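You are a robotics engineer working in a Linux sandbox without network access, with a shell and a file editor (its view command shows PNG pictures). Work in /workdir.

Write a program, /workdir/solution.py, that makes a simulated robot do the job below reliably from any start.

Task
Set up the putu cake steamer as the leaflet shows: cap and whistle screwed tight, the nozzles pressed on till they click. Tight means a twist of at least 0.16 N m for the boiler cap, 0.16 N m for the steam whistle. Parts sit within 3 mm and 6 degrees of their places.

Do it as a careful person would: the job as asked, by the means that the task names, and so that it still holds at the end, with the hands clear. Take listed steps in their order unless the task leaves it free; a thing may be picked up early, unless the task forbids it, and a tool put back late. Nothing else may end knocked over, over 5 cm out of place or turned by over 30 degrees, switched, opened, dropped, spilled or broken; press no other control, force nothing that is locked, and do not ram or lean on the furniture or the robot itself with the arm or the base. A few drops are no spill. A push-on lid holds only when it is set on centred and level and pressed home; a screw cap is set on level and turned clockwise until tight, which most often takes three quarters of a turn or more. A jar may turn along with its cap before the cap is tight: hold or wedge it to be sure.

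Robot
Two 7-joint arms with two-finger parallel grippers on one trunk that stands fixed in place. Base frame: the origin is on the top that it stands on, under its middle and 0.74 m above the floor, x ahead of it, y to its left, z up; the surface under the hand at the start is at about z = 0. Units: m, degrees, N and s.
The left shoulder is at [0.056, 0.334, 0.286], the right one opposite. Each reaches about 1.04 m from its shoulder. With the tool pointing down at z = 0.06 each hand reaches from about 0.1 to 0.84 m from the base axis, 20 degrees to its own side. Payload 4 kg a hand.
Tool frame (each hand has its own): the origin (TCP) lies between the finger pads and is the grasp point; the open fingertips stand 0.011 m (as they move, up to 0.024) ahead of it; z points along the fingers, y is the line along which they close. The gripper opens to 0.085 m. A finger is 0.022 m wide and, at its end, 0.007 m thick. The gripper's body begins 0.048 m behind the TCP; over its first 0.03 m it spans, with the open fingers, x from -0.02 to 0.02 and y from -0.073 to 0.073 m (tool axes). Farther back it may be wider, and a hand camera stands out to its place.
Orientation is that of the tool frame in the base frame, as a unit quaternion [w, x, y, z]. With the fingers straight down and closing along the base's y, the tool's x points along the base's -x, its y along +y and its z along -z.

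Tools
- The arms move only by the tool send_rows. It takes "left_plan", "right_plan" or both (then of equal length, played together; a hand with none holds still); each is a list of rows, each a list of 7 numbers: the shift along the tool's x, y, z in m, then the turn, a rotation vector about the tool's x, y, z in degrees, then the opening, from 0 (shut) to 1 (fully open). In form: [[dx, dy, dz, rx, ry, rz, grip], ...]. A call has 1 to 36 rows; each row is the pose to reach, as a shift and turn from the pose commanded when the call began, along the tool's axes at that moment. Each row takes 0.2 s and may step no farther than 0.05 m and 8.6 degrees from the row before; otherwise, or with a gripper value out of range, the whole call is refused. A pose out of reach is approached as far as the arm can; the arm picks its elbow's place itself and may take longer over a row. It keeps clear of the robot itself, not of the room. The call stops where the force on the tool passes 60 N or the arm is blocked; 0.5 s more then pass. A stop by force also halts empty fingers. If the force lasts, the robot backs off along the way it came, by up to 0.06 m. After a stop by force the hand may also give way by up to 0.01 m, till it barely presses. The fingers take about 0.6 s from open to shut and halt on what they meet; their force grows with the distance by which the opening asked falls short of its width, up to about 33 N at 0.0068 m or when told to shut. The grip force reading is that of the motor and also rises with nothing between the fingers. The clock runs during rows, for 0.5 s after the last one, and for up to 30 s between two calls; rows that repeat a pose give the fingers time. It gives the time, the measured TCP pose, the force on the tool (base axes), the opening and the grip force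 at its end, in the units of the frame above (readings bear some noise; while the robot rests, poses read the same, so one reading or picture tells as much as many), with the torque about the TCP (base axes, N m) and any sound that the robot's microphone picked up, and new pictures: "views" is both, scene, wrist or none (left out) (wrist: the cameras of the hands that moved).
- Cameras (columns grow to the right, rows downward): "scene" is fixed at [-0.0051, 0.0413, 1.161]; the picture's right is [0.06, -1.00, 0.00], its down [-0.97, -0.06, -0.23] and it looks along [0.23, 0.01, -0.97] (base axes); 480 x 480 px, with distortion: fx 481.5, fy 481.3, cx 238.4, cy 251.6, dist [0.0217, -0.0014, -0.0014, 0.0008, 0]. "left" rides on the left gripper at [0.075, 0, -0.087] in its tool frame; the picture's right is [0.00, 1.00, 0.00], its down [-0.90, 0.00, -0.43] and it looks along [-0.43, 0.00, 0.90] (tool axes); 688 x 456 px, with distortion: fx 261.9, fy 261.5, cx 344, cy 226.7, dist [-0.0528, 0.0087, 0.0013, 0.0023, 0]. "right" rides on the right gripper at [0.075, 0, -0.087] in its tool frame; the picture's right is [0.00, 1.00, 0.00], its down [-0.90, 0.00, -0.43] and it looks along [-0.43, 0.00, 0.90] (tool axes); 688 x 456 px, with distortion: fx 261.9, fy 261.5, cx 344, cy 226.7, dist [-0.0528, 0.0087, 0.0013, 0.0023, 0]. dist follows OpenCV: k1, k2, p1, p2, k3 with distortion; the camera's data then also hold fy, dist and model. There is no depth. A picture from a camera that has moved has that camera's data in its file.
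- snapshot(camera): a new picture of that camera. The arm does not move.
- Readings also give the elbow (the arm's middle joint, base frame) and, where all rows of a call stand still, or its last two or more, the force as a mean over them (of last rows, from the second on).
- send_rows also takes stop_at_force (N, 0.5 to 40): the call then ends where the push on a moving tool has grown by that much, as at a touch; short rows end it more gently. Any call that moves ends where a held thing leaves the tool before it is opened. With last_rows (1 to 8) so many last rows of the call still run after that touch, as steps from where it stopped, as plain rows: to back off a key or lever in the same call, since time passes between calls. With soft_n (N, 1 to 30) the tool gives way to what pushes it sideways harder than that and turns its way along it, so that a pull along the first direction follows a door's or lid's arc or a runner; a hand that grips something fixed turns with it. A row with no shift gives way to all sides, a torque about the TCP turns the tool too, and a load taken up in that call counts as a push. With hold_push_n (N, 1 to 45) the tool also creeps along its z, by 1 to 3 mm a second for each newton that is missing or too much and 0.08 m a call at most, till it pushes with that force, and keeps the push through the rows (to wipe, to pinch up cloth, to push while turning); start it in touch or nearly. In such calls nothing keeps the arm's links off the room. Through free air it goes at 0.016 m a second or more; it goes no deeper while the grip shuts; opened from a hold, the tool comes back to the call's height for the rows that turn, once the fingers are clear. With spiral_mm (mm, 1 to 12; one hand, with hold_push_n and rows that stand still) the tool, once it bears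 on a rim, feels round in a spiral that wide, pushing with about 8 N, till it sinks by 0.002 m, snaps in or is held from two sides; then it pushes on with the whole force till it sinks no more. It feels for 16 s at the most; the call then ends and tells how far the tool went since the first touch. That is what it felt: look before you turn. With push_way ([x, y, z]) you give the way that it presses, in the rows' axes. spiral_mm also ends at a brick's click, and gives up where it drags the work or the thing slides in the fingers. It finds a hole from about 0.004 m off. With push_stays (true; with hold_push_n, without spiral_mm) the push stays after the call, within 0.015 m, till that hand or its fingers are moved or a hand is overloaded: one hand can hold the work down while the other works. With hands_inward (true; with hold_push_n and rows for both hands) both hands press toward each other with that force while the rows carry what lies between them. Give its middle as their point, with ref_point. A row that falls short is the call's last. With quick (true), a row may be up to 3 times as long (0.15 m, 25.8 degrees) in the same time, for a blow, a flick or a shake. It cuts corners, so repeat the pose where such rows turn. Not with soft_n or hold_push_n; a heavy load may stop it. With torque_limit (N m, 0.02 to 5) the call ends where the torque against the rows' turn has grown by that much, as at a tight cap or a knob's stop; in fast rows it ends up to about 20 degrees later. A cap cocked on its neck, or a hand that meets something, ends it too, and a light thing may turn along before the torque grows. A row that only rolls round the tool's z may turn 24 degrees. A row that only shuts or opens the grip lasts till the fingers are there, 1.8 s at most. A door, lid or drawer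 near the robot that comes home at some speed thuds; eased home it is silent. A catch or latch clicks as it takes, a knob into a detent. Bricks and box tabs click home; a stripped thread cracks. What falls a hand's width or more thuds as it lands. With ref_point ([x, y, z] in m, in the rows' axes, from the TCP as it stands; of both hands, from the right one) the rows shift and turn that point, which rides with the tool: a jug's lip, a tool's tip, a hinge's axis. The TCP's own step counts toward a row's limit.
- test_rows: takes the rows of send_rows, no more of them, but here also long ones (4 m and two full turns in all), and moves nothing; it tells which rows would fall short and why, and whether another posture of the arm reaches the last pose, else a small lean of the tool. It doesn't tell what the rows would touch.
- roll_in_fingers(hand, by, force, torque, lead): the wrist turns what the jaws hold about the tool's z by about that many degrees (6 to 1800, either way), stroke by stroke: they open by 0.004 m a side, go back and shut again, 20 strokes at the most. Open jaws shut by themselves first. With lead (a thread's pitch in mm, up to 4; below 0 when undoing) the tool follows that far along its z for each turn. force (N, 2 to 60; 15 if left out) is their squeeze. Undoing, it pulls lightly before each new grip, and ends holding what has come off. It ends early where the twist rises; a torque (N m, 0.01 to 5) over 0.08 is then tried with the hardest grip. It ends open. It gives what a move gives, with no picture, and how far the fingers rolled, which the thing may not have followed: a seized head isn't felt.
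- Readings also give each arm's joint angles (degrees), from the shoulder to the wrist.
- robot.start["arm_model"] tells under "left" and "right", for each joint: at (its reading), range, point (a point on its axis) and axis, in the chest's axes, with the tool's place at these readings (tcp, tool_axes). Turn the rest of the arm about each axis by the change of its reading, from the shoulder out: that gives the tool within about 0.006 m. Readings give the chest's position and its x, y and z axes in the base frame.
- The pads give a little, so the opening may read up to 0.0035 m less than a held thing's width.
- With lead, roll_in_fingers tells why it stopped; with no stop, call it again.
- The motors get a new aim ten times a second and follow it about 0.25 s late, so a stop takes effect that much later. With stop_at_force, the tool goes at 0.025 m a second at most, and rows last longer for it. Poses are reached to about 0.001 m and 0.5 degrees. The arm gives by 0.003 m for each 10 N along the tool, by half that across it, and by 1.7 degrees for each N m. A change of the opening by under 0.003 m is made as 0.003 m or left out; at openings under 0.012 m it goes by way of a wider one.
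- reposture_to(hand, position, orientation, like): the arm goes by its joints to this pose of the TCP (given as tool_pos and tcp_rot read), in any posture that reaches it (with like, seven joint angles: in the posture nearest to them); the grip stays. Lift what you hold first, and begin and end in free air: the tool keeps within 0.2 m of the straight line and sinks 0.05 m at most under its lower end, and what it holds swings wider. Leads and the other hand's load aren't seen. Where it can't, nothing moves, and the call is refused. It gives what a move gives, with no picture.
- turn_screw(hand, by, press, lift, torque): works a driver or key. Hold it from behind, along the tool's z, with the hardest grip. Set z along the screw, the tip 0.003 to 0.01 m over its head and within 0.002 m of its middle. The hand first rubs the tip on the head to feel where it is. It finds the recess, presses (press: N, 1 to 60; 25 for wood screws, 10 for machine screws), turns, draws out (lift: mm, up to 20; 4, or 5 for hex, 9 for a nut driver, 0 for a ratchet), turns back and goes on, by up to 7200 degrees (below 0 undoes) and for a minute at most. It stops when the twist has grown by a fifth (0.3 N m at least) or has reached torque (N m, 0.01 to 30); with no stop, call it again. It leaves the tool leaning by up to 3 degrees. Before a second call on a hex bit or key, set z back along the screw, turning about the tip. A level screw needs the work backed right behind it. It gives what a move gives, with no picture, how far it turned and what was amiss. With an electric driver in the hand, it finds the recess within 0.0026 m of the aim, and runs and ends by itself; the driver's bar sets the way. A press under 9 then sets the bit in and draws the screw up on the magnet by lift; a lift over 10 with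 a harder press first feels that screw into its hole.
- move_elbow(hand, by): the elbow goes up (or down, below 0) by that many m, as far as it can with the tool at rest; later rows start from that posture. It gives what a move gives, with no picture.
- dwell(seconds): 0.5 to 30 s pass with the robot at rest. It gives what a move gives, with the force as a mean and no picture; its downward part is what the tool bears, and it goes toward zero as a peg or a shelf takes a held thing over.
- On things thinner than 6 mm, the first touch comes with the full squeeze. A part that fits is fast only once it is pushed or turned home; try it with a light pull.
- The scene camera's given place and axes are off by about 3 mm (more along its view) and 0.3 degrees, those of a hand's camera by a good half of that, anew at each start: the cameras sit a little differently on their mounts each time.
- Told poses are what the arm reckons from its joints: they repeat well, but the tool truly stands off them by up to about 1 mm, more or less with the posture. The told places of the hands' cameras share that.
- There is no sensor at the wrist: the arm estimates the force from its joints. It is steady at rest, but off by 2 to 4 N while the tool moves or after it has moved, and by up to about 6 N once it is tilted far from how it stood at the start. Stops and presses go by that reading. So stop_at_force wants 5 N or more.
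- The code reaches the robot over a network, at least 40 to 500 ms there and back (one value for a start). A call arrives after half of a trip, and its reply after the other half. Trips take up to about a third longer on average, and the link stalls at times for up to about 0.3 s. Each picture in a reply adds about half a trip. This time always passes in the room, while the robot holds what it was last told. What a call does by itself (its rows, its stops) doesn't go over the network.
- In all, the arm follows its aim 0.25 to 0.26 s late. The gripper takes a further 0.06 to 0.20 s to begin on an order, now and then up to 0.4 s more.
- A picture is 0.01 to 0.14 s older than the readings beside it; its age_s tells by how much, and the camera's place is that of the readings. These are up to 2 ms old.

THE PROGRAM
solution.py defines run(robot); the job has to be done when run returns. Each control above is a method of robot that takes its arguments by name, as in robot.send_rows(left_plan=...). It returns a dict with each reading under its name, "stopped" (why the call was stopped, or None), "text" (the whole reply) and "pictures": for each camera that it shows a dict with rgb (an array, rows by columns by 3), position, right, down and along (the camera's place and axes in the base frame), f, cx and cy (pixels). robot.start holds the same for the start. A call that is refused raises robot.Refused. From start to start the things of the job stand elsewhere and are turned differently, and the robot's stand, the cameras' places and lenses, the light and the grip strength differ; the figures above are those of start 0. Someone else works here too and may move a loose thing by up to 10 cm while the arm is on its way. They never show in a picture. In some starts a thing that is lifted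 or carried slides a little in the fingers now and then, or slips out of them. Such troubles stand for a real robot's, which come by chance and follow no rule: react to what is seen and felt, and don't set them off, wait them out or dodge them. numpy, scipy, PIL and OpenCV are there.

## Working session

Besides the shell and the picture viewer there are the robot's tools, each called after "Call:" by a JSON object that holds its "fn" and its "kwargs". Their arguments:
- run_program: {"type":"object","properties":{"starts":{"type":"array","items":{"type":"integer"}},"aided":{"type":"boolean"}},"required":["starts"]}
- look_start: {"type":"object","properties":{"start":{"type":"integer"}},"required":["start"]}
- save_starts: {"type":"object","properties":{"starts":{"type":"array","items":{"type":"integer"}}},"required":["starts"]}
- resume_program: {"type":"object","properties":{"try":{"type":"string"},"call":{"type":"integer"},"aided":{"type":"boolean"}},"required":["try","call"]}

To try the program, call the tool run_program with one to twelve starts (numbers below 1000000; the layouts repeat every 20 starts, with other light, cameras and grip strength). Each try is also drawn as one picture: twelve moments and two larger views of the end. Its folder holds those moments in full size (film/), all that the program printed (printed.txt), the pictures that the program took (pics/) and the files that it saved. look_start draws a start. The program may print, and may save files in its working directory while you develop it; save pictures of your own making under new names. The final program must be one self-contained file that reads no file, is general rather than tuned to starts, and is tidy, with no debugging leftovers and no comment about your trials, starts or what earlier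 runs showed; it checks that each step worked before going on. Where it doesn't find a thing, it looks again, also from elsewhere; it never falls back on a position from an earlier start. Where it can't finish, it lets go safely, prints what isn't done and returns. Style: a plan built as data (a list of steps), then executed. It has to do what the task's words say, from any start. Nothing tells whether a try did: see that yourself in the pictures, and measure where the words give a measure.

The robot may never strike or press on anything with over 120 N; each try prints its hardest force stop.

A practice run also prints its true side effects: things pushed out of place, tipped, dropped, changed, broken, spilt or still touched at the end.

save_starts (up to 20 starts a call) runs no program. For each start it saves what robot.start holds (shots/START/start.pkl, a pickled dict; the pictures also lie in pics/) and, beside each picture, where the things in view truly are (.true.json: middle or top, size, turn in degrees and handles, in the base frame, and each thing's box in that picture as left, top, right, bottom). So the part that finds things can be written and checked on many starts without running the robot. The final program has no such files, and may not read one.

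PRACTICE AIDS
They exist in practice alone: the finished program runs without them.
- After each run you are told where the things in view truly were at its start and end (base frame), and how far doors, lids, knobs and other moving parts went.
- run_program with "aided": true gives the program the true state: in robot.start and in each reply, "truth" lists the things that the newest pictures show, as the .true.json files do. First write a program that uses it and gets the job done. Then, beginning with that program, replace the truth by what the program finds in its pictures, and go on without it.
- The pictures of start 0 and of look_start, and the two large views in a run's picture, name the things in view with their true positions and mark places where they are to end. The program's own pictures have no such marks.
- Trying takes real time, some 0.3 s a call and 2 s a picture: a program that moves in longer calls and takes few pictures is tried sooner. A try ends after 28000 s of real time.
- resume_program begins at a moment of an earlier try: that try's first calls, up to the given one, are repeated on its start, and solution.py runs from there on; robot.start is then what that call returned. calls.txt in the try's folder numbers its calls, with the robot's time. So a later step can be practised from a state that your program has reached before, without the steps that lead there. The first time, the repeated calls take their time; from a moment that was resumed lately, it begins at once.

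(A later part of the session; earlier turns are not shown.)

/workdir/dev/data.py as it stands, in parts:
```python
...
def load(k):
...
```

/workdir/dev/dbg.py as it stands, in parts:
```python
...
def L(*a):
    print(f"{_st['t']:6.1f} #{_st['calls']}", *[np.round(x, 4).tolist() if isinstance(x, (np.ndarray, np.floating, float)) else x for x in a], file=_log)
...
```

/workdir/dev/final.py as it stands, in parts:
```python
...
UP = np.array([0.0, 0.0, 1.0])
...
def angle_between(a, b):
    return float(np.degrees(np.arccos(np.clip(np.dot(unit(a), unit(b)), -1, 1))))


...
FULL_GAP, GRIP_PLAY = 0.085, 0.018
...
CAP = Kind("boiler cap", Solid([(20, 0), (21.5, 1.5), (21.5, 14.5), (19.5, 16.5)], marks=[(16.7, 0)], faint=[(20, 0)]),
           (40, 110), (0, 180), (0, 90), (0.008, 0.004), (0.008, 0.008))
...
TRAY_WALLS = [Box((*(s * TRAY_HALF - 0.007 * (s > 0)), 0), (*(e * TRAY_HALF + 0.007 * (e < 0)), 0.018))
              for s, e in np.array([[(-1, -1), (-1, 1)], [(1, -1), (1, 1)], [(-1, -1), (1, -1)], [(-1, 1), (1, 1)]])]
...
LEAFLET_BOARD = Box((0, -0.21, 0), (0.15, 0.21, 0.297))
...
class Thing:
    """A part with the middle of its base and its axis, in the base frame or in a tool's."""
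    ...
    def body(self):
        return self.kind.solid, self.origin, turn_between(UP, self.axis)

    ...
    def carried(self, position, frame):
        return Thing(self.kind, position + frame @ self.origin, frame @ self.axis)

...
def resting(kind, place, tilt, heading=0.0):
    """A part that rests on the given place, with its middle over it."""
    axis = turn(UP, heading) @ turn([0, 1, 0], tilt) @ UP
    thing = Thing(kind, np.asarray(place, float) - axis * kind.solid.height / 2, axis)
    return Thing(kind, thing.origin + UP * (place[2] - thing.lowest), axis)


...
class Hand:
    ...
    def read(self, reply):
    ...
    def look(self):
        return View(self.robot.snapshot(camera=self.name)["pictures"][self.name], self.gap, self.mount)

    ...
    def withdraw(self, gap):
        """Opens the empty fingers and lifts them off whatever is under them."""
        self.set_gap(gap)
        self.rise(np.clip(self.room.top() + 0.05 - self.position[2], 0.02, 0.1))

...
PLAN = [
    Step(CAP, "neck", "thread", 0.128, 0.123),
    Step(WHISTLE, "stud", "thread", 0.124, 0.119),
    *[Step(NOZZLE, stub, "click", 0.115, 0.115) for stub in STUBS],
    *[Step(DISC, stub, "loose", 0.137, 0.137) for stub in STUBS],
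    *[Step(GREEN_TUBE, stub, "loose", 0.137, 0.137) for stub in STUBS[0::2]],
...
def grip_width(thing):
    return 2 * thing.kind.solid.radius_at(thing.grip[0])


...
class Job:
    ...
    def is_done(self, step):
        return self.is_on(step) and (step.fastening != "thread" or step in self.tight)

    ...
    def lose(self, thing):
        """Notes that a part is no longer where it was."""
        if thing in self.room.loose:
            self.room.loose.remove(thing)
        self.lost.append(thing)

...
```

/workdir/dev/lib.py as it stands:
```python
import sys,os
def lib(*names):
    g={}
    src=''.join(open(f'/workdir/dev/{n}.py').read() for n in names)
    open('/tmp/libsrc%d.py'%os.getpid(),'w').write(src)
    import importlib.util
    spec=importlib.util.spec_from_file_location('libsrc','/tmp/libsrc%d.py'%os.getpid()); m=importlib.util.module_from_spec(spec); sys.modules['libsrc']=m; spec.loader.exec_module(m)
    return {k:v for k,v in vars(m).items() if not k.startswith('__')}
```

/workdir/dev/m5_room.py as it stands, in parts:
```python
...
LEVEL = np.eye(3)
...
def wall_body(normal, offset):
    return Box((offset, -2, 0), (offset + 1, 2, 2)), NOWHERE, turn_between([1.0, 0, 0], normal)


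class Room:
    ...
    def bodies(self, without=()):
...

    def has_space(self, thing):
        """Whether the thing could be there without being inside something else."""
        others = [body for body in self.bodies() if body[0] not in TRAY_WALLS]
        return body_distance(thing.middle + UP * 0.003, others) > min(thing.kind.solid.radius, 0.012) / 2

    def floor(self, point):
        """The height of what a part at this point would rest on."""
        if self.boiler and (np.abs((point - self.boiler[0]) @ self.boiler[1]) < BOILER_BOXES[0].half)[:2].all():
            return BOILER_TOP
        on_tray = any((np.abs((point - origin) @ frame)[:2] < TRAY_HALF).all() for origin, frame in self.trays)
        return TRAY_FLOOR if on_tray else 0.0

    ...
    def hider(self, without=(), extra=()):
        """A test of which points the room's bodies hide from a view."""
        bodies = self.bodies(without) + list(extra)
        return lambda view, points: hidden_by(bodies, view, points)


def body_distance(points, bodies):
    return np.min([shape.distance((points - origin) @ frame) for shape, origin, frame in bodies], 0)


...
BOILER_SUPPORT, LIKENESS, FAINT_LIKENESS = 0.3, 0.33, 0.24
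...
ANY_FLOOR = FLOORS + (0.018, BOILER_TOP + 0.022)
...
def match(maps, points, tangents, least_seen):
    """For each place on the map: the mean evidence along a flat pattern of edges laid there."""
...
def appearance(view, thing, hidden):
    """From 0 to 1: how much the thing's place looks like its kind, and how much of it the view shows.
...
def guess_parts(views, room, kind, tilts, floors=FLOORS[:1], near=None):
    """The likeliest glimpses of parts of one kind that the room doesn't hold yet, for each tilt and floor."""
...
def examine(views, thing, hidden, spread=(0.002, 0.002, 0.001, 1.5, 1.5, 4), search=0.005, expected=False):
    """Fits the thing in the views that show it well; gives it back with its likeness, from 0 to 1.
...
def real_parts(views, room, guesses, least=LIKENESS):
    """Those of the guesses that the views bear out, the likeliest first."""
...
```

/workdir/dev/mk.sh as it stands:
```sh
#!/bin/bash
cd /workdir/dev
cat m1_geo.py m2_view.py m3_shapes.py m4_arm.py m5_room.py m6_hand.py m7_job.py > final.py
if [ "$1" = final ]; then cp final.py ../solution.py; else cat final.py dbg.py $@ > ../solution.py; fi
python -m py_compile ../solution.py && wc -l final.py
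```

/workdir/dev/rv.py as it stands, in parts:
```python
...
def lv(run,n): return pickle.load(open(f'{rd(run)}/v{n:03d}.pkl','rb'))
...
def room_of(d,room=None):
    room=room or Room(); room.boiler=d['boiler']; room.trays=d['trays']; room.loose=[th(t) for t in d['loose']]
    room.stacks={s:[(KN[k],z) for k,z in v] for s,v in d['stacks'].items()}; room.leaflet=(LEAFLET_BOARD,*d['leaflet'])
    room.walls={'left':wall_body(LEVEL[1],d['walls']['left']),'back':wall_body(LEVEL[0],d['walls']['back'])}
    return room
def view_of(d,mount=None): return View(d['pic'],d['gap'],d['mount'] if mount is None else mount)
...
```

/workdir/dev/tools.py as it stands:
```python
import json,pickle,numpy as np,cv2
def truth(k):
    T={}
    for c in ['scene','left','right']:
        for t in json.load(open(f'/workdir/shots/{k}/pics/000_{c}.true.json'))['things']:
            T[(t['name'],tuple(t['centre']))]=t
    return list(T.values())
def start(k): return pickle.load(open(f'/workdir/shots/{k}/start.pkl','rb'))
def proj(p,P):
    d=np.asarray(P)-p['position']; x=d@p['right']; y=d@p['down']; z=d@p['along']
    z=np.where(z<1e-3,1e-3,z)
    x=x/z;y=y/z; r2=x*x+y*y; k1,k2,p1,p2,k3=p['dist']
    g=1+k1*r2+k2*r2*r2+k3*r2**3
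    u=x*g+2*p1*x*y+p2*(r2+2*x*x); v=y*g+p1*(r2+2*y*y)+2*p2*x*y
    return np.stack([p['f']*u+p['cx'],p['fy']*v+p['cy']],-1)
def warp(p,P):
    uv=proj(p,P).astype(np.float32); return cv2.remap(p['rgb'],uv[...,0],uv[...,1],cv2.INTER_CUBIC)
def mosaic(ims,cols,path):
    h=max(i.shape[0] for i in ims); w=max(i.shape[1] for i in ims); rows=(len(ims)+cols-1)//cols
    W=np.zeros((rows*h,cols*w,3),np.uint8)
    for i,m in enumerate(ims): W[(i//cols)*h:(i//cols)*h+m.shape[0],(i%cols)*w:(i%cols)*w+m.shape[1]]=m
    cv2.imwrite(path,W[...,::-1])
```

```bash
cd /workdir/dev; cat t_edge.py; echo ----; cat t_hem.py; echo ---; cat rv.py; for s in 23 27 38; do echo == $s; tail -30 ../runs/028_start$s/log.txt | cut -c1-200; done
```

```text
from rv import *
cases=[c for c in pickle.load(open('/tmp/inv.pkl','rb')) if c[0]=='028_start38' and c[4]<100]
for run,n,name,c,tilt,dist in cases[:14]:
    d=lv(run,n); room=room_of(d); v=view_of(d); hid=room.hider()
    true=resting(CAP,[*c[:2],0.004],90,0); 
    best=max((examine([v],resting(CAP,[*c[:2],0.004],90,h),hid) for h in range(0,360,15)),key=lambda x:x[1])
    a=appearance(v,best[0],hid)
    g=guess_parts([v],room,CAP,CAP.any_tilt,ANY_FLOOR)
    print(n,round(dist,2),round(angle_between(v.eye-c,UP)),'L',round(best[1],2),np.round(best[0].axis,2),'app',np.round(a,2),'space',room.has_space(best[0]),'guesses',[(round(x.tilt),np.round(np.linalg.norm(x.middle-c),3)) for x in g][:4])
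----
from cover import *
import cover
def case2(a):
    run,n,k,si=a; d=lv(run,n); job=job_of(d,k); step=PLAN[si]
    c=[t for t in job.room.loose if t.kind is step.kind]
    return job,step,c[-1],k
cover.case=case2
import re
for run,k,si in (('028_start23',3,9),('027_start36',16,9),('028_start27',7,0)):
    n=max(int(f[-7:-4]) for f in glob.glob(rd(run)+'/v*.pkl'))
    while not any(t[0]==PLAN[si].kind.name for t in lv(run,n)['loose']): n-=1
    if 'cap' in PLAN[si].kind.name:
        d=lv(run,n)
    simulate((run,n,k,si))
---
"""Rebuild the state of a run at a saved view."""
from lib import lib
globals().update(lib('final'))
import pickle,numpy as np,cv2,glob,time
from tools import *
np.set_printoptions(precision=3,suppress=True,linewidth=200)
KN={k.name:k for k in (CAP,WHISTLE,NOZZLE,DISC,GREEN_TUBE,YELLOW_TUBE)}
def rd(run): return glob.glob(f'/workdir/runs/{run:03d}_start*')[0] if isinstance(run,int) else glob.glob(f'/workdir/runs/{run}*')[0]
def lv(run,n): return pickle.load(open(f'{rd(run)}/v{n:03d}.pkl','rb'))
def th(t): return Thing(KN[t[0]],t[1],t[2])
def room_of(d,room=None):
    room=room or Room(); room.boiler=d['boiler']; room.trays=d['trays']; room.loose=[th(t) for t in d['loose']]
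    room.stacks={s:[(KN[k],z) for k,z in v] for s,v in d['stacks'].items()}; room.leaflet=(LEAFLET_BOARD,*d['leaflet'])
    room.walls={'left':wall_body(LEVEL[1],d['walls']['left']),'back':wall_body(LEVEL[0],d['walls']['back'])}
    return room
def view_of(d,mount=None): return View(d['pic'],d['gap'],d['mount'] if mount is None else mount)
class R:
    def __init__(s,k): s.start=start(k%20)
def job_of(d,k=0):
    job=Job(R(k)); room_of(d,job.room)
    for h in job.hands: set_q(h,np.degrees(REST_POSTURE))
    return job
def set_q(h,q):
    h.posture=np.radians(q); h.position,h.frame=(a[0] for a in h.arm.forward(h.posture[None])[:2])
def draw(v,bodies,centre,half=45,scale=5,hidden=None):
    c=v.project(np.array(centre)); M=np.array([[scale,0,(half-c[0])*scale],[0,scale,(half-c[1])*scale]])
    im=cv2.warpAffine(v.rgb,M,(2*half*scale,)*2,flags=cv2.INTER_CUBIC); im=np.clip(im,0,255).astype(np.uint8)
    for sh,o,f in bodies:
        p,t=visible_edges(v,sh,o,f,hidden)
        if len(p):
            for q in v.project(o+p@f.T): cv2.circle(im,tuple(np.round((q-c+half)*scale).astype(int).tolist()),1,(255,0,255),-1)
    return im
== 23
1259.1 #551 no way 0.3
1259.1 #551 no way 0.8
1259.1 #551 FAIL take no hand can take the sieve disc
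1259.1 #551 no way 0.3
1259.1 #551 no way 0.8
1259.1 #551 FAIL take no hand can take the sieve disc
1266.8 #552     repo l  [0.4211, 0.3155, 0.2838] F [0.6, 0.7, 0.0] g 0.0851 q [-3, 14, -2, 96, -4, 78, 147] 
1266.8 #553 look 144 left
1269.1 #554     repo l  [0.2908, 0.3049, 0.2536] F [0.1, -0.7, -0.5] g 0.0851 q [-3, -2, -3, 119, -5, 69, 147] 
1269.1 #555 look 145 left
1271.8 #556     repo r  [0.3595, -0.0309, 0.2698] F [1.3, -1.4, -2.7] g 0.0848 q [31, 28, 0, 82, -19, 86, 133] 
1271.8 #557 look 146 right
1274.6 #558     repo r  [0.421, -0.3163, 0.2736] F [1.3, 1.2, -1.8] g 0.0848 q [0, 14, 2, 97, -5, 76, 149] 
1274.6 #559 look 147 right
1277.2 #560     repo r  [0.2605, -0.3156, 0.2431] F [2.3, 0.9, -0.9] g 0.0848 q [-1, -5, 1, 125, -4, 67, 150] 
1277.2 #561 look 148 right
1280.6 #562     repo r  [0.4043, -0.2722, 0.2257] F [-0.1, 0.5, -2.2] g 0.0848 q [-3, 17, -1, 105, -14, 68, 129] 
1280.6 #563 look 149 right
1282.4 #564     repo r  [0.404, -0.2724, 0.226] F [0.0, 0.5, -1.7] g 0.0848 q [-3, 16, -1, 105, -14, 68, 129] 
1282.4 #565 look 150 right
1284.3 #566     repo r  [0.3222, -0.1919, 0.26] F [1.6, 0.6, -2.1] g 0.0848 q [6, 12, -2, 108, -20, 77, 135] 
1284.3 #567 look 151 right
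1284.3 #567 confirm True 4 refuted []
1284.3 #567 FIND sieve disc ('sieve disc o=[349.8, -230.6, 3.9] a=[0.013, 0.001, 1.0]', 1, 'TRUE err=[-1.1, -0.6, -0.6] tilt=0 yaw=-170.0') cpu 3
1284.3 #567 no way 0.3
1284.3 #567 no way 0.7
1284.3 #567 FAIL take no hand can take the sieve disc
1284.3 #567 FAIL carry_out the sieve disc on the stub 4 keeps failing
1290.0 #568     repo l  [0.2158, 0.3285, 0.3889] F [0.9, 0.1, 0.3] g 0.0851 q [1, -22, 0, 108, 0, 94, 147] 
1292.5 #569     repo r  [0.2155, -0.3285, 0.3882] F [2.5, -0.1, -2.0] g 0.0848 q [2, -22, 1, 108, 0, 94, 134] 
== 27
 383.2 #165   examine green tube [0.297, -0.219] 0.67 TRUE err=[0.4, -0.0, -0.8] tilt=0 yaw=22.0
 383.2 #165   examine yellow tube [0.286, -0.292] 0.77 TRUE err=[-0.4, -0.4, -0.4] tilt=0 yaw=99.0
 383.2 #165   examine sieve disc [0.19, -0.171] 0.61 TRUE err=[-0.3, -0.1, -0.8] tilt=0 yaw=180.0
 383.2 #165   examine sieve disc [0.171, -0.239] 0.61 TRUE err=[-0.8, 0.0, -0.2] tilt=0 yaw=-92.0
 383.2 #165 no way 0.1
 383.2 #165 way right cost 233.1 yaw 0 lean 0 [0.3103, -0.1467, 0.0555]  boiler cap o=[307.6, -145.8, 25.4] a=[0.331, -0.112, -0.937] TRUE err=[-1.6, -0.7, 5.7] tilt=180 yaw=-15.0 cpu 2.0
 387.3 #166     send r  [0.3095, -0.1466, 0.0758] F [-1.3, 1.8, -0.3] g 0.0 q [21, 26, -20, 129, 19, 27, 124] 
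 390.7 #167     send r {'stop_at_force': 5} [0.3103, -0.1468, 0.0394] F [-0.3, 0.5, 2.2] g 0.0 q [25, 32, -15, 131, 23, 20, 120] 
 392.4 #168     send r  [0.3104, -0.1461, 0.1346] F [2.5, 0.2, 0.2] g 0.0 q [16, 18, -24, 125, 12, 39, 131] 
 392.4 #168 DRAW [0.0092, -0.0092, 0.0]
 392.4 #168 took None
 392.4 #168 no way 0.1
 392.4 #168 way right cost 233.1 yaw 0 lean 0 [0.3103, -0.1467, 0.0555]  boiler cap o=[307.6, -145.8, 25.4] a=[0.331, -0.112, -0.937] TRUE err=[-1.6, -0.7, 5.7] tilt=180 yaw=-15.0 cpu 1.9
 395.6 #169     repo r  [0.3101, -0.1465, 0.1505] F [0.8, -0.5, -0.7] g 0.0 q [15, 16, -26, 124, 10, 42, 133] 
 395.6 #170 look 38 right
 395.6 #170   examine boiler cap [0.31, -0.147] 0.72 TRUE err=[-1.8, -0.9, 6.0] tilt=180 yaw=-15.0
 395.6 #170   examine green tube [0.297, -0.219] 0.7 TRUE err=[0.3, 0.1, -0.7] tilt=0 yaw=22.0
 395.6 #170   examine yellow tube [0.286, -0.292] 0.77 TRUE err=[-0.4, -0.4, -0.5] tilt=0 yaw=99.0
 395.6 #170   examine sieve disc [0.19, -0.171] 0.63 TRUE err=[-0.3, -0.1, -0.8] tilt=0 yaw=180.0
 395.6 #170   examine sieve disc [0.171, -0.239] 0.6 TRUE err=[-0.8, 0.1, -0.2] tilt=0 yaw=-92.0
 395.6 #170 no way 0.1
 395.6 #170 way right cost 36.8 yaw -60 lean 0 [0.3101, -0.1469, 0.0558]  boiler cap o=[307.5, -145.7, 25.7] a=[0.319, -0.144, -0.937] TRUE err=[-1.8, -0.9, 6.0] tilt=180 yaw=-15.0 cpu 2.2
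 402.2 #171     repo r  [0.3102, -0.1473, 0.1514] F [-1.5, 0.2, 2.3] g 0.0 q [18, 15, -22, 124, 8, 43, 75] 
 403.9 #172     send r  [0.3097, -0.147, 0.076] F [1.2, -0.3, 1.9] g 0.0 q [23, 26, -17, 129, 16, 27, 67] 
 407.4 #173     send r {'stop_at_force': 5} [0.3096, -0.1468, 0.0397] F [1.2, 0.1, 2.3] g 0.0 q [26, 32, -12, 131, 20, 19, 64] 
 409.1 #174     send r  [0.3096, -0.1464, 0.1348] F [1.4, 0.6, 1.4] g 0.0 q [18, 18, -23, 125, 11, 39, 72] 
 409.1 #174 DRAW [-0.0283, -0.0283, 0.0]
 409.1 #174 took None
 409.1 #174 FAIL carry_out the boiler cap on the neck keeps failing
 412.8 #175     repo r  [0.2154, -0.3289, 0.3885] F [0.6, -1.0, 1.6] g 0.0 q [2, -22, 1, 108, 0, 94, 71] 
== 38
 529.7 #233 look 69 right
 529.7 #233 confirm False 1 refuted []
 538.6 #234     repo r  [0.4506, -0.3915, 0.2257] F [-0.4, -0.4, -1.0] g 0.0848 q [-22, 18, -1, 104, -18, 62, 105] 
 538.6 #235 look 70 right
 540.8 #236     repo r  [0.3834, -0.3329, 0.2659] F [-0.5, -0.9, -0.1] g 0.0848 q [-16, 7, 0, 109, -17, 69, 112] 
 540.8 #237 look 71 right
 540.8 #237 confirm False 9 refuted [[0.433, -0.345, 0.039]]
 540.8 #237 confirm False 0 refuted [[0.433, -0.345, 0.039]]
 540.8 #237 confirm False 0 refuted [[0.433, -0.345, 0.039]]
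 540.8 #237 confirm False 0 refuted [[0.433, -0.345, 0.039]]
 540.8 #237 confirm False 3 refuted [[0.433, -0.345, 0.039]]
 540.8 #237 confirm False 1 refuted [[0.433, -0.345, 0.039]]
 540.8 #237 confirm False 0 refuted [[0.433, -0.345, 0.039]]
 540.8 #237 confirm False 0 refuted [[0.433, -0.345, 0.039]]
 572.3 #238     repo r  [0.456, -0.4455, 0.233] F [0.1, 1.0, 0.0] g 0.0848 q [-23, 19, 0, 98, -9, 64, 101] 
 572.3 #239 look 72 right
 573.9 #240     repo r  [0.3917, -0.387, 0.2733] F [2.4, -0.9, -1.0] g 0.0848 q [-18, 8, -1, 105, -8, 69, 110] 
 573.9 #241 look 73 right
 573.9 #241 confirm False 13 refuted [[0.433, -0.345, 0.039], [0.441, -0.385, 0.025]]
 573.9 #241 confirm False 0 refuted [[0.433, -0.345, 0.039], [0.441, -0.385, 0.025]]
 573.9 #241 confirm False 0 refuted [[0.433, -0.345, 0.039], [0.441, -0.385, 0.025]]
 573.9 #241 confirm False 0 refuted [[0.433, -0.345, 0.039], [0.441, -0.385, 0.025]]
 573.9 #241 confirm False 0 refuted [[0.433, -0.345, 0.039], [0.441, -0.385, 0.025]]
 573.9 #241 confirm False 0 refuted [[0.433, -0.345, 0.039], [0.441, -0.385, 0.025]]
 573.9 #241 FIND boiler cap False cpu 77
 573.9 #241 FAIL seek no boiler cap was found
 573.9 #241 FAIL take no boiler cap was found
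 573.9 #241 FAIL carry_out no boiler cap was found
 601.6 #242     repo l  [0.2159, 0.3288, 0.3887] F [-2.6, -1.1, -1.9] g 0.0852 q [2, -22, 1, 108, 0, 94, 107] 
 603.7 #243     repo r  [0.2155, -0.3297, 0.3882] F [3.6, -0.7, -1.8] g 0.0848 q [2, -22, 1, 108, 0, 94, 109] 
```

```bash
cd /workdir/dev; for f in m?_*.py; do cp $f bak/${f%.py}.c10a.py; done
python - <<'E'
import re
p='m5_room.py'; s=open(p).read()
old=s[s.index('    def has_space'):s.index('    def floor')]
new='''    def has_space(self, thing):
        """Whether the thing could be there without being inside something else; other parts may have been nudged."""
        middle, nudged = thing.middle + UP * 0.003, [other for other in self.loose if other.kind is not thing.kind]
        others = [body for body in self.bodies(nudged) if body[0] not in TRAY_WALLS]
        return (body_distance(middle, others) > min(thing.kind.solid.radius, 0.012) / 2
                and all(body_distance(middle, [other.body]) > 0 for other in nudged))

'''
s=s.replace(old,new); open(p,'w').write(s)
E
./mk.sh; export OMP_NUM_THREADS=1; cat > t_edge2.py <<'E'
from rv import *
cases=[c for c in pickle.load(open('/tmp/inv.pkl','rb')) if c[0]=='028_start38' and c[4]<100]
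for run,n,name,c,tilt,dist in cases[:10]:
    d=lv(run,n); room=room_of(d); v=view_of(d); hid=room.hider()
    best=max((examine([v],resting(CAP,[*c[:2],0.004],90,h),hid) for h in range(0,360,15)),key=lambda x:x[1])
    a=appearance(v,best[0],hid)
    g=guess_parts([v],room,CAP,CAP.any_tilt,ANY_FLOOR)
    r=real_parts([v],room,g,FAINT_LIKENESS)
    print(n,c,tilt,round(dist,2),round(angle_between(v.eye-c,UP)),'L',round(best[1],2),np.round(best[0].axis,2),'app',np.round(a,2),'space',room.has_space(best[0]),'real',[(round(x.tilt),np.round(np.linalg.norm(x.middle-c),3)) for x in r][:4])
E
ls /tmp/inv.pkl /tmp/idx.pkl; timeout 550 python t_edge2.py
```

```text
2136 final.py
/tmp/idx.pkl
/tmp/inv.pkl
40 [ 0.44  -0.372  0.026] 90 0.41 43 L 0.25 [-0.99 -0.1  -0.01] app [0.54 0.89] space True real [(90, np.float64(0.001))]
41 [ 0.44  -0.372  0.026] 90 0.5 46 L 0.0 [1. 0. 0.] app [0. 0.] space True real []
42 [ 0.44  -0.372  0.026] 90 0.43 30 L 0.48 [ 1.   0.1 -0. ] app [0.88 0.68] space True real [(90, np.float64(0.001))]
45 [ 0.44  -0.372  0.026] 90 0.51 46 L 0.0 [1. 0. 0.] app [0. 0.] space True real []
46 [ 0.44  -0.372  0.026] 90 0.36 19 L 0.5 [ 1.    0.07 -0.  ] app [1.   0.59] space True real [(90, np.float64(0.002))]
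47 [ 0.44  -0.372  0.026] 90 0.4 38 L 0.0 [1. 0. 0.] app [1.   0.05] space True real []
50 [ 0.44  -0.372  0.026] 90 0.5 48 L 0.0 [1. 0. 0.] app [0. 0.] space True real []
51 [ 0.44  -0.372  0.026] 90 0.38 34 L 0.0 [1. 0. 0.] app [0. 0.] space True real []
52 [ 0.44  -0.372  0.026] 90 0.45 38 L 0.0 [1. 0. 0.] app [0. 0.] space True real []
53 [ 0.44  -0.372  0.026] 90 0.35 15 L 0.49 [ 1.   -0.02  0.  ] app [1.   0.92] space True real [(90, np.float64(0.014))]
```

```bash
cd /workdir/dev; for s in 23 27 38 31; do echo == $s; grep -n "INJECT\|FIND\|DONE\|FAIL" ../runs/028_start$s/log.txt | cut -c1-170 | head -40; done
```

```text
== 23
95: 231.1 #62 DONE boiler cap on the neck
122: 265.8 #76 FAIL put the right arm refused to move: it found no way there; nothing moved
206: 463.3 #136 DONE steam whistle on the stud
237: 499.4 #154 DONE steam nozzle on the stub 1
271: 538.5 #175 DONE steam nozzle on the stub 2
303: 578.1 #195 DONE steam nozzle on the stub 3
316: 596.2 #204 INJECT lift steam nozzle [0.2367, 0.3995, 0.1306]
319: 599.0 #206 FAIL take the steam nozzle slipped out of the fingers
330: 614.8 #215 FIND steam nozzle ('steam nozzle o=[270.4, 487.3, 30.4] a=[-0.159, -0.575, -0.803]', 143, 'TRUE err=[-0.5, -0.1, -0.0] tilt=145 yaw=155.0') cpu 11
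373: 692.4 #246 FIND steam nozzle ('steam nozzle o=[383.7, 11.0, 112.6] a=[-0.009, -0.003, 1.0]', 1, 'TRUE err=[-0.5, 0.9, -2.4] tilt=0 yaw=174.0') cpu 8
401: 727.9 #262 DONE steam nozzle on the stub 4
424: 759.4 #276 INJECT carry sieve disc [0.3153, -0.2597, 0.2646]
427: 762.0 #278 FAIL put the sieve disc slipped out of the fingers
438: 771.6 #287 FIND sieve disc ('sieve disc o=[419.5, -323.7, 3.9] a=[0.003, 0.001, 1.0]', 0, 'TRUE err=[-0.5, -0.7, -0.6] tilt=0 yaw=10.0') cpu 3
473: 808.1 #306 DONE sieve disc on the stub 1
519: 864.6 #334 DONE sieve disc on the stub 2
563: 915.2 #355 INJECT carry sieve disc [0.4, -0.0509, 0.2675]
566: 917.8 #357 FAIL put the sieve disc slipped out of the fingers
578: 932.0 #367 FIND sieve disc ('sieve disc o=[399.4, -51.6, 115.1] a=[0.016, -0.01, 1.0]', 1, 'TRUE err=[-0.6, 0.4, -0.4] tilt=0 yaw=-31.0') cpu 2
594: 952.1 #376 INJECT carry sieve disc [0.3209, -0.01, 0.2301]
597: 954.9 #378 FAIL put the sieve disc slipped out of the fingers
610: 971.9 #389 FIND sieve disc ('sieve disc o=[320.5, -11.1, 114.2] a=[-0.021, 0.0, 1.0]', 1, 'TRUE err=[-0.6, -1.1, -1.3] tilt=0 yaw=-33.0') cpu 3
660:1032.0 #412 DONE sieve disc on the stub 3
738:1084.6 #446 FIND sieve disc ('sieve disc o=[312.0, -438.4, 4.1] a=[0.001, -0.003, 1.0]', 0, 'TRUE err=[-1.0, -1.4, -0.4] tilt=0 yaw=154.0') cpu 6
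753:1107.6 #455 INJECT lift sieve disc [0.3114, -0.438, 0.126]
756:1110.3 #457 FAIL take the sieve disc slipped out of the fingers
767:1119.7 #466 FIND sieve disc ('sieve disc o=[311.0, -440.5, 3.9] a=[0.01, -0.0, 1.0]', 1, 'TRUE err=[-0.9, -1.5, -0.6] tilt=0 yaw=164.0') cpu 4
785:1143.3 #476 INJECT carry sieve disc [0.3448, -0.2201, 0.2128]
788:1145.9 #478 FAIL put the sieve disc slipped out of the fingers
799:1155.8 #487 FIND sieve disc ('sieve disc o=[350.1, -230.6, 3.7] a=[0.01, 0.002, 1.0]', 1, 'TRUE err=[-0.9, -0.6, -0.8] tilt=0 yaw=-170.0') cpu 3
802:1155.8 #487 FAIL take no hand can take the sieve disc
805:1155.8 #487 FAIL take no hand can take the sieve disc
808:1155.8 #487 FAIL take no hand can take the sieve disc
826:1182.7 #503 FIND sieve disc ('sieve disc o=[349.8, -230.6, 4.0] a=[0.014, 0.003, 1.0]', 1, 'TRUE err=[-1.1, -0.6, -0.5] tilt=0 yaw=-170.0') cpu 3
829:1182.7 #503 FAIL take no hand can take the sieve disc
832:1182.7 #503 FAIL take no hand can take the sieve disc
835:1182.7 #503 FAIL take no hand can take the sieve disc
853:1208.2 #519 FIND sieve disc ('sieve disc o=[349.8, -230.7, 4.2] a=[0.014, 0.001, 1.0]', 1, 'TRUE err=[-1.2, -0.7, -0.3] tilt=0 yaw=-170.0') cpu 3
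856:1208.2 #519 FAIL take no hand can take the sieve disc
859:1208.2 #519 FAIL take no hand can take the sieve disc
== 27
32:  63.1 #23 INJECT carry boiler cap [0.3198, -0.0531, 0.2053]
35:  65.9 #25 FAIL put the boiler cap slipped out of the fingers
46:  78.4 #34 FIND boiler cap ('boiler cap o=[285.4, -174.3, 11.7] a=[-0.048, -0.369, 0.928]', 22, 'TRUE err=[-1.0, -0.4, 7.3] tilt=180 yaw=-24.0') cpu 3
77: 111.8 #47 INJECT lift boiler cap [0.2843, -0.175, 0.1297]
80: 114.4 #49 FAIL take the boiler cap slipped out of the fingers
93: 129.5 #60 FIND boiler cap ('boiler cap o=[313.6, -146.7, 11.8] a=[-0.362, 0.079, 0.929]', 22, 'TRUE err=[-1.4, -0.0, 7.5] tilt=180 yaw=-15.0') cpu 4
447: 409.1 #174 FAIL carry_out the boiler cap on the neck keeps failing
== 38
31:  51.7 #21 INJECT carry boiler cap [0.4131, 0.2063, 0.1829]
34:  54.1 #23 FAIL put the boiler cap slipped out of the fingers
45:  62.8 #32 FIND boiler cap ('boiler cap o=[419.1, 260.1, 10.2] a=[-0.123, 0.353, 0.927]', 22, 'TRUE err=[-0.9, 0.0, 5.8] tilt=180 yaw=3.0') cpu 3
97: 161.5 #66 FIND boiler cap ('boiler cap o=[366.4, -47.3, 120.4] a=[-0.272, 0.274, 0.923]', 23, 'TRUE err=[0.1, 0.9, 5.0] tilt=180 yaw=-16.0') cpu 3
153: 237.7 #101 FIND boiler cap ('boiler cap o=[399.1, -11.1, 115.7] a=[0.007, 0.004, 1.0]', 0, 'TRUE err=[1.1, -0.1, 1.0] tilt=180 yaw=46.0') cpu 3
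172: 270.1 #113 INJECT carry boiler cap [0.3708, -0.019, 0.3692]
175: 272.5 #115 FAIL put the boiler cap slipped out of the fingers
187: 287.3 #125 FIND boiler cap ('boiler cap o=[517.3, -20.1, 6.8] a=[-0.256, 0.282, 0.925]', 22, 'TRUE err=[0.2, 0.2, 6.5] tilt=180 yaw=120.0') cpu 3
213: 332.7 #142 FAIL put the boiler cap on the neck did not go home
255: 409.1 #167 INJECT carry boiler cap [0.383, -0.0825, 0.2424]
258: 411.5 #169 FAIL put the boiler cap slipped out of the fingers
323: 489.2 #205 FIND boiler cap False cpu 71
388: 573.9 #241 FIND boiler cap False cpu 77
389: 573.9 #241 FAIL seek no boiler cap was found
390: 573.9 #241 FAIL take no boiler cap was found
391: 573.9 #241 FAIL carry_out no boiler cap was found
== 31
99: 229.4 #65 DONE boiler cap on the neck
116: 256.4 #75 INJECT lift steam whistle [0.417, 0.3357, 0.1318]
119: 258.8 #77 FAIL take the steam whistle slipped out of the fingers
132: 276.3 #88 FIND steam whistle ('steam whistle o=[433.1, 368.4, 18.4] a=[-0.094, -0.991, -0.093]', 95, 'TRUE err=[-0.2, 0.7, -0.9] tilt=97 yaw=-14.0') cpu 7
215: 496.0 #144 DONE steam whistle on the stud
250: 533.0 #166 DONE steam nozzle on the stub 1
281: 566.7 #184 DONE steam nozzle on the stub 2
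314: 602.0 #204 DONE steam nozzle on the stub 3
346: 639.4 #224 DONE steam nozzle on the stub 4
367: 658.8 #234 INJECT carry sieve disc [0.367, -0.0888, 0.2625]
370: 661.4 #236 FAIL put the sieve disc slipped out of the fingers
381: 673.6 #245 FIND sieve disc ('sieve disc o=[376.7, -108.0, 4.2] a=[0.004, 0.007, 1.0]', 0, 'TRUE err=[0.7, 0.1, -0.3] tilt=0 yaw=3.0') cpu 3
403: 702.6 #257 INJECT carry sieve disc [0.3634, 0.1502, 0.2951]
406: 704.9 #259 FAIL put the sieve disc slipped out of the fingers
550: 934.8 #374 FIND sieve disc False cpu 94
584: 975.2 #394 DONE sieve disc on the stub 1
624:1010.6 #417 DONE sieve disc on the stub 2
653:1040.0 #434 DONE sieve disc on the stub 3
677:1069.5 #453 FIND sieve disc ('sieve disc o=[340.2, 119.2, 114.5] a=[-0.024, 0.014, 1.0]', 2, 'TRUE err=[-0.9, -0.7, -1.0] tilt=180 yaw=-83.0') cpu 6
694:1117.8 #463 INJECT lift sieve disc [0.3495, 0.125, 0.2359]
697:1120.2 #465 FAIL take the sieve disc slipped out of the fingers
711:1132.4 #476 FIND sieve disc ('sieve disc o=[342.2, 119.7, 120.6] a=[-0.362, 0.102, 0.927]', 22, 'TRUE err=[-0.8, -0.8, 4.7] tilt=180 yaw=-71.0') cpu 4
870:1426.6 #591 FIND sieve disc False cpu 107
881:1443.5 #599 FIND sieve disc ('sieve disc o=[389.1, 87.3, 121.2] a=[-0.04, -0.385, 0.922]', 23, 'TRUE err=[-1.1, -0.9, 5.3] tilt=180 yaw=-70.0') cpu 3
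895:1468.5 #609 INJECT lift sieve disc [0.3913, 0.0917, 0.2383]
898:1471.7 #611 FAIL take the sieve disc slipped out of the fingers
912:1486.1 #622 FIND sieve disc ('sieve disc o=[391.0, 85.2, 120.3] a=[-0.054, 0.374, 0.926]', 22, 'TRUE err=[-0.3, 0.3, 4.4] tilt=180 yaw=-78.0') cpu 4
1052:1746.6 #729 FIND sieve disc False cpu 121
1131:1864.5 #791 FIND sieve disc ('sieve disc o=[391.9, 86.1, 120.4] a=[-0.368, 0.106, 0.924]', 22, 'TRUE err=[-1.1, -0.3, 4.5] tilt=180 yaw=-78.0') cpu 39
1159:1903.0 #809 FIND sieve disc ('sieve disc o=[390.7, 85.5, 120.4] a=[-0.06, 0.371, 0.927]', 22, 'TRUE err=[-0.6, 0.6, 4.5] tilt=180 yaw=-78.0') cpu 3
1232:1996.7 #863 FIND sieve disc ('sieve disc o=[390.8, 85.7, 121.2] a=[-0.31, 0.21, 0.927]', 22, 'TRUE err=[-1.9, -0.1, 5.3] tilt=180 yaw=-78.0') cpu 28
1256:2030.8 #880 FAIL put the sieve disc on the stub 4 did not go home
1284:2107.3 #897 INJECT carry sieve disc [0.371, 0.0846, 0.2255]
1287:2109.8 #899 FAIL put the sieve disc slipped out of the fingers
1298:2120.8 #908 FIND sieve disc ('sieve disc o=[374.1, 73.5, 114.4] a=[-0.015, -0.031, 0.999]', 2, 'TRUE err=[-1.0, -0.7, -1.1] tilt=0 yaw=132.0') cpu 3
1327:2153.0 #925 DONE sieve disc on the stub 4
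1381:2195.2 #952 DONE green tube on the stub 1
1415:2233.1 #972 DONE green tube on the stub 3
1447:2266.8 #991 DONE yellow tube on the stub 2
1477:2298.9 #1009 DONE yellow tube on the stub 4
```

```bash
cd /workdir/dev; cat > mkres.py <<'E'
"""Writes res.py: restores a job's state at given (run, call) moments, keyed by the robot's time."""
import sys,re,pickle,base64,zlib,glob
cases={}
for a in sys.argv[1:]:
    run,call,kind,steps=a.split(':'); call=int(call)
    lines=open(f'/workdir/runs/{run}/log.txt').read().splitlines()
    n=None; t=None; done=0; mounts={}
    for l in lines:
        m=re.match(r'\s*([\d.]+) #(\d+) (.*)',l)
        if not m: continue
        if int(m[2])>call: break
        t=float(m[1])
        if m[3].startswith('look '): n=int(m[3].split()[1]); d=pickle.load(open(f'/workdir/runs/{run}/v{n:03d}.pkl','rb')); mounts[d['hand']]=d['mount']
        if m[3].startswith('survey'): import numpy as np; ms=eval(m[3][m[3].index('[['):]); mounts=dict(zip(('left','right'),[np.array(x)/[1000,1000,1000,1,1,1] for x in ms]))
        if m[3].startswith('DONE'): done+=1
    d=pickle.load(open(f'/workdir/runs/{run}/v{n:03d}.pkl','rb')); d.pop('pic'); d.pop('truth'); d.update(mounts=mounts,done=done,kind=kind,steps=int(steps))
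    cases[t]=d; print(run,call,t,n,done,d['hand'],d['held'])
blob=base64.b64encode(zlib.compress(pickle.dumps(cases))).decode()
open('res.py','w').write(f'''

# ======== resume (debug only)
import base64 as _b64, zlib as _zl
_cases = _pk.loads(_zl.decompress(_b64.b64decode("{blob}")))
def _resume(self):
    t0 = self.robot.start['time']; d = _cases[min(_cases, key=lambda t: abs(t - t0))]; L('resume', t0, d['done'])
    KN = {{s.kind.name: s.kind for s in PLAN}}; room = self.room
    room.boiler, room.trays = d['boiler'], d['trays']; room.loose = [Thing(KN[k], o, a) for k, o, a in d['loose']]
    room.stacks = {{s: [(KN[k], z) for k, z in v] for s, v in d['stacks'].items()}}; room.leaflet = (LEAFLET_BOARD, *d['leaflet'])
    room.walls = {{'left': wall_body(LEVEL[1], d['walls']['left']), 'back': wall_body(LEVEL[0], d['walls']['back'])}}
    for h in self.hands: h.mount = d['mounts'][h.name]
    for s in PLAN[:d['done']]:
        if s.fastening != 'loose': self.engaged.add(s); self.tight.add(s)
    del PLAN_LEFT[:]; PLAN_LEFT.extend(PLAN[:d['done'] + d['steps']])
    h = next(h for h in self.hands if h.name == d['hand'])
    if d['held']:
        k, o, a = d['held']; thing = Thing(KN[k], o, a).carried(h.position, h.frame)
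        if h.gap > 0.008: h.held = Thing(KN[k], o, a); h.opening = 0.0; h.grip_view = h.look()
        else: self.lose(thing); h.opening = 0.0; h.withdraw(grip_width(thing) + GRIP_PLAY); self.shaken = True
PLAN_LEFT = []
Job.survey = _resume
Job.steps_left = lambda self: [step for step in PLAN_LEFT if not self.is_done(step)]
''')
E
python mkres.py 028_start23:478:disc:5 028_start27:25:cap:1 028_start38:169:cap:1 028_start38:23:cap:1 028_start31:465:disc:1 && ./mk.sh res.py; sed -n '476,479p' ../runs/028_start23/calls.txt | cut -c1-200
```

```text
028_start23 478 1145.9 108 9 right ('sieve disc', array([-0.00607487, -0.        ,  0.0261075 ]), array([ 0.20820677,  0.        , -0.97808483]))
028_start27 25 65.9 7 0 left ('boiler cap', array([ 0.00770553, -0.        ,  0.02580758]), array([-0.23840744, -0.        , -0.97116522]))
028_start38 169 411.5 39 0 right ('boiler cap', array([ 0.0007958 , -0.        ,  0.01346494]), array([-0.8177502 , -0.        ,  0.57557329]))
028_start38 23 54.1 7 0 left ('boiler cap', array([-0.006089  ,  0.        ,  0.02559227]), array([ 0.20942307, -0.        , -0.97782513]))
028_start31 465 1120.2 126 9 left ('sieve disc', array([-0.00320255,  0.        ,  0.01758444]), array([-0.70703851,  0.        ,  0.70717505]))
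2136 final.py
476 1143.3 s reposture_to
477 1144.6 s send_rows
478 1145.9 s send_rows
479 1147.3 s send_rows
```

Call:
{"fn": "resume_program", "kwargs": {"try": "runs/028_start27", "call": 25, "aided": true}}

```text
start 27: the program ran to its end; ended at 461 s after 110 calls; force stops 0; side effects: none; picture: runs/029_start27/film.png
truly, at the start (base frame, m): steamer boiler middle [0.258, 0.014, 0.068], turned -178.0 degrees; sieve disc middle [0.19, -0.171, 0.01], turned 180.0 degrees; green bamboo tube middle [0.297, -0.217, 0.042], turned 21.0 degrees; sieve disc middle [0.172, -0.239, 0.01], turned -92.0 degrees; yellow bamboo tube middle [0.286, -0.292, 0.042], turned 99.0 degrees; sieve disc middle [0.064, -0.225, 0.006], turned -146.0 degrees; green bamboo tube middle [0.376, -0.159, 0.042], turned -71.0 degrees; sieve disc middle [0.284, -0.357, 0.01], turned -107.0 degrees; yellow bamboo tube middle [0.194, -0.379, 0.042], turned -119.0 degrees; boiler cap middle [0.33, 0.47, 0.012], turned -16.0 degrees; steam whistle middle [0.252, 0.482, 0.016], turned 170.0 degrees; steam nozzle middle [0.193, 0.221, 0.022], turned 9.0 degrees; steam nozzle middle [0.359, 0.241, 0.022], turned 15.0 degrees; steam nozzle middle [0.189, 0.446, 0.022], turned 164.0 degrees; steam nozzle middle [0.251, 0.313, 0.022], turned 146.0 degrees; steamer leaflet middle [0.557, 0.307, 0.133], turned -87.0 degrees
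truly, at the end (base frame, m): steamer boiler middle [0.258, 0.014, 0.068], turned -178.0 degrees; sieve disc middle [0.19, -0.171, 0.01], turned 180.0 degrees; green bamboo tube middle [0.297, -0.218, 0.042], turned 21.0 degrees; sieve disc middle [0.172, -0.239, 0.01], turned -92.0 degrees; yellow bamboo tube middle [0.286, -0.292, 0.042], turned 99.0 degrees; sieve disc middle [0.064, -0.225, 0.006], turned -146.0 degrees; green bamboo tube middle [0.376, -0.159, 0.042], turned -71.0 degrees; sieve disc middle [0.284, -0.357, 0.01], turned -107.0 degrees; yellow bamboo tube middle [0.194, -0.379, 0.042], turned -119.0 degrees; boiler cap middle [0.335, -0.028, 0.131], turned -94.0 degrees; steam whistle middle [0.253, 0.485, 0.015], turned 112.0 degrees; steam nozzle middle [0.193, 0.221, 0.022], turned 9.0 degrees; steam nozzle middle [0.359, 0.241, 0.022], turned 15.0 degrees; steam nozzle middle [0.189, 0.446, 0.022], turned 164.0 degrees; steam nozzle middle [0.251, 0.313, 0.022], turned 146.0 degrees; white tray middle [0.269, 0.355, 0.007], turned -89.0 degrees
The steamer is set up.
```

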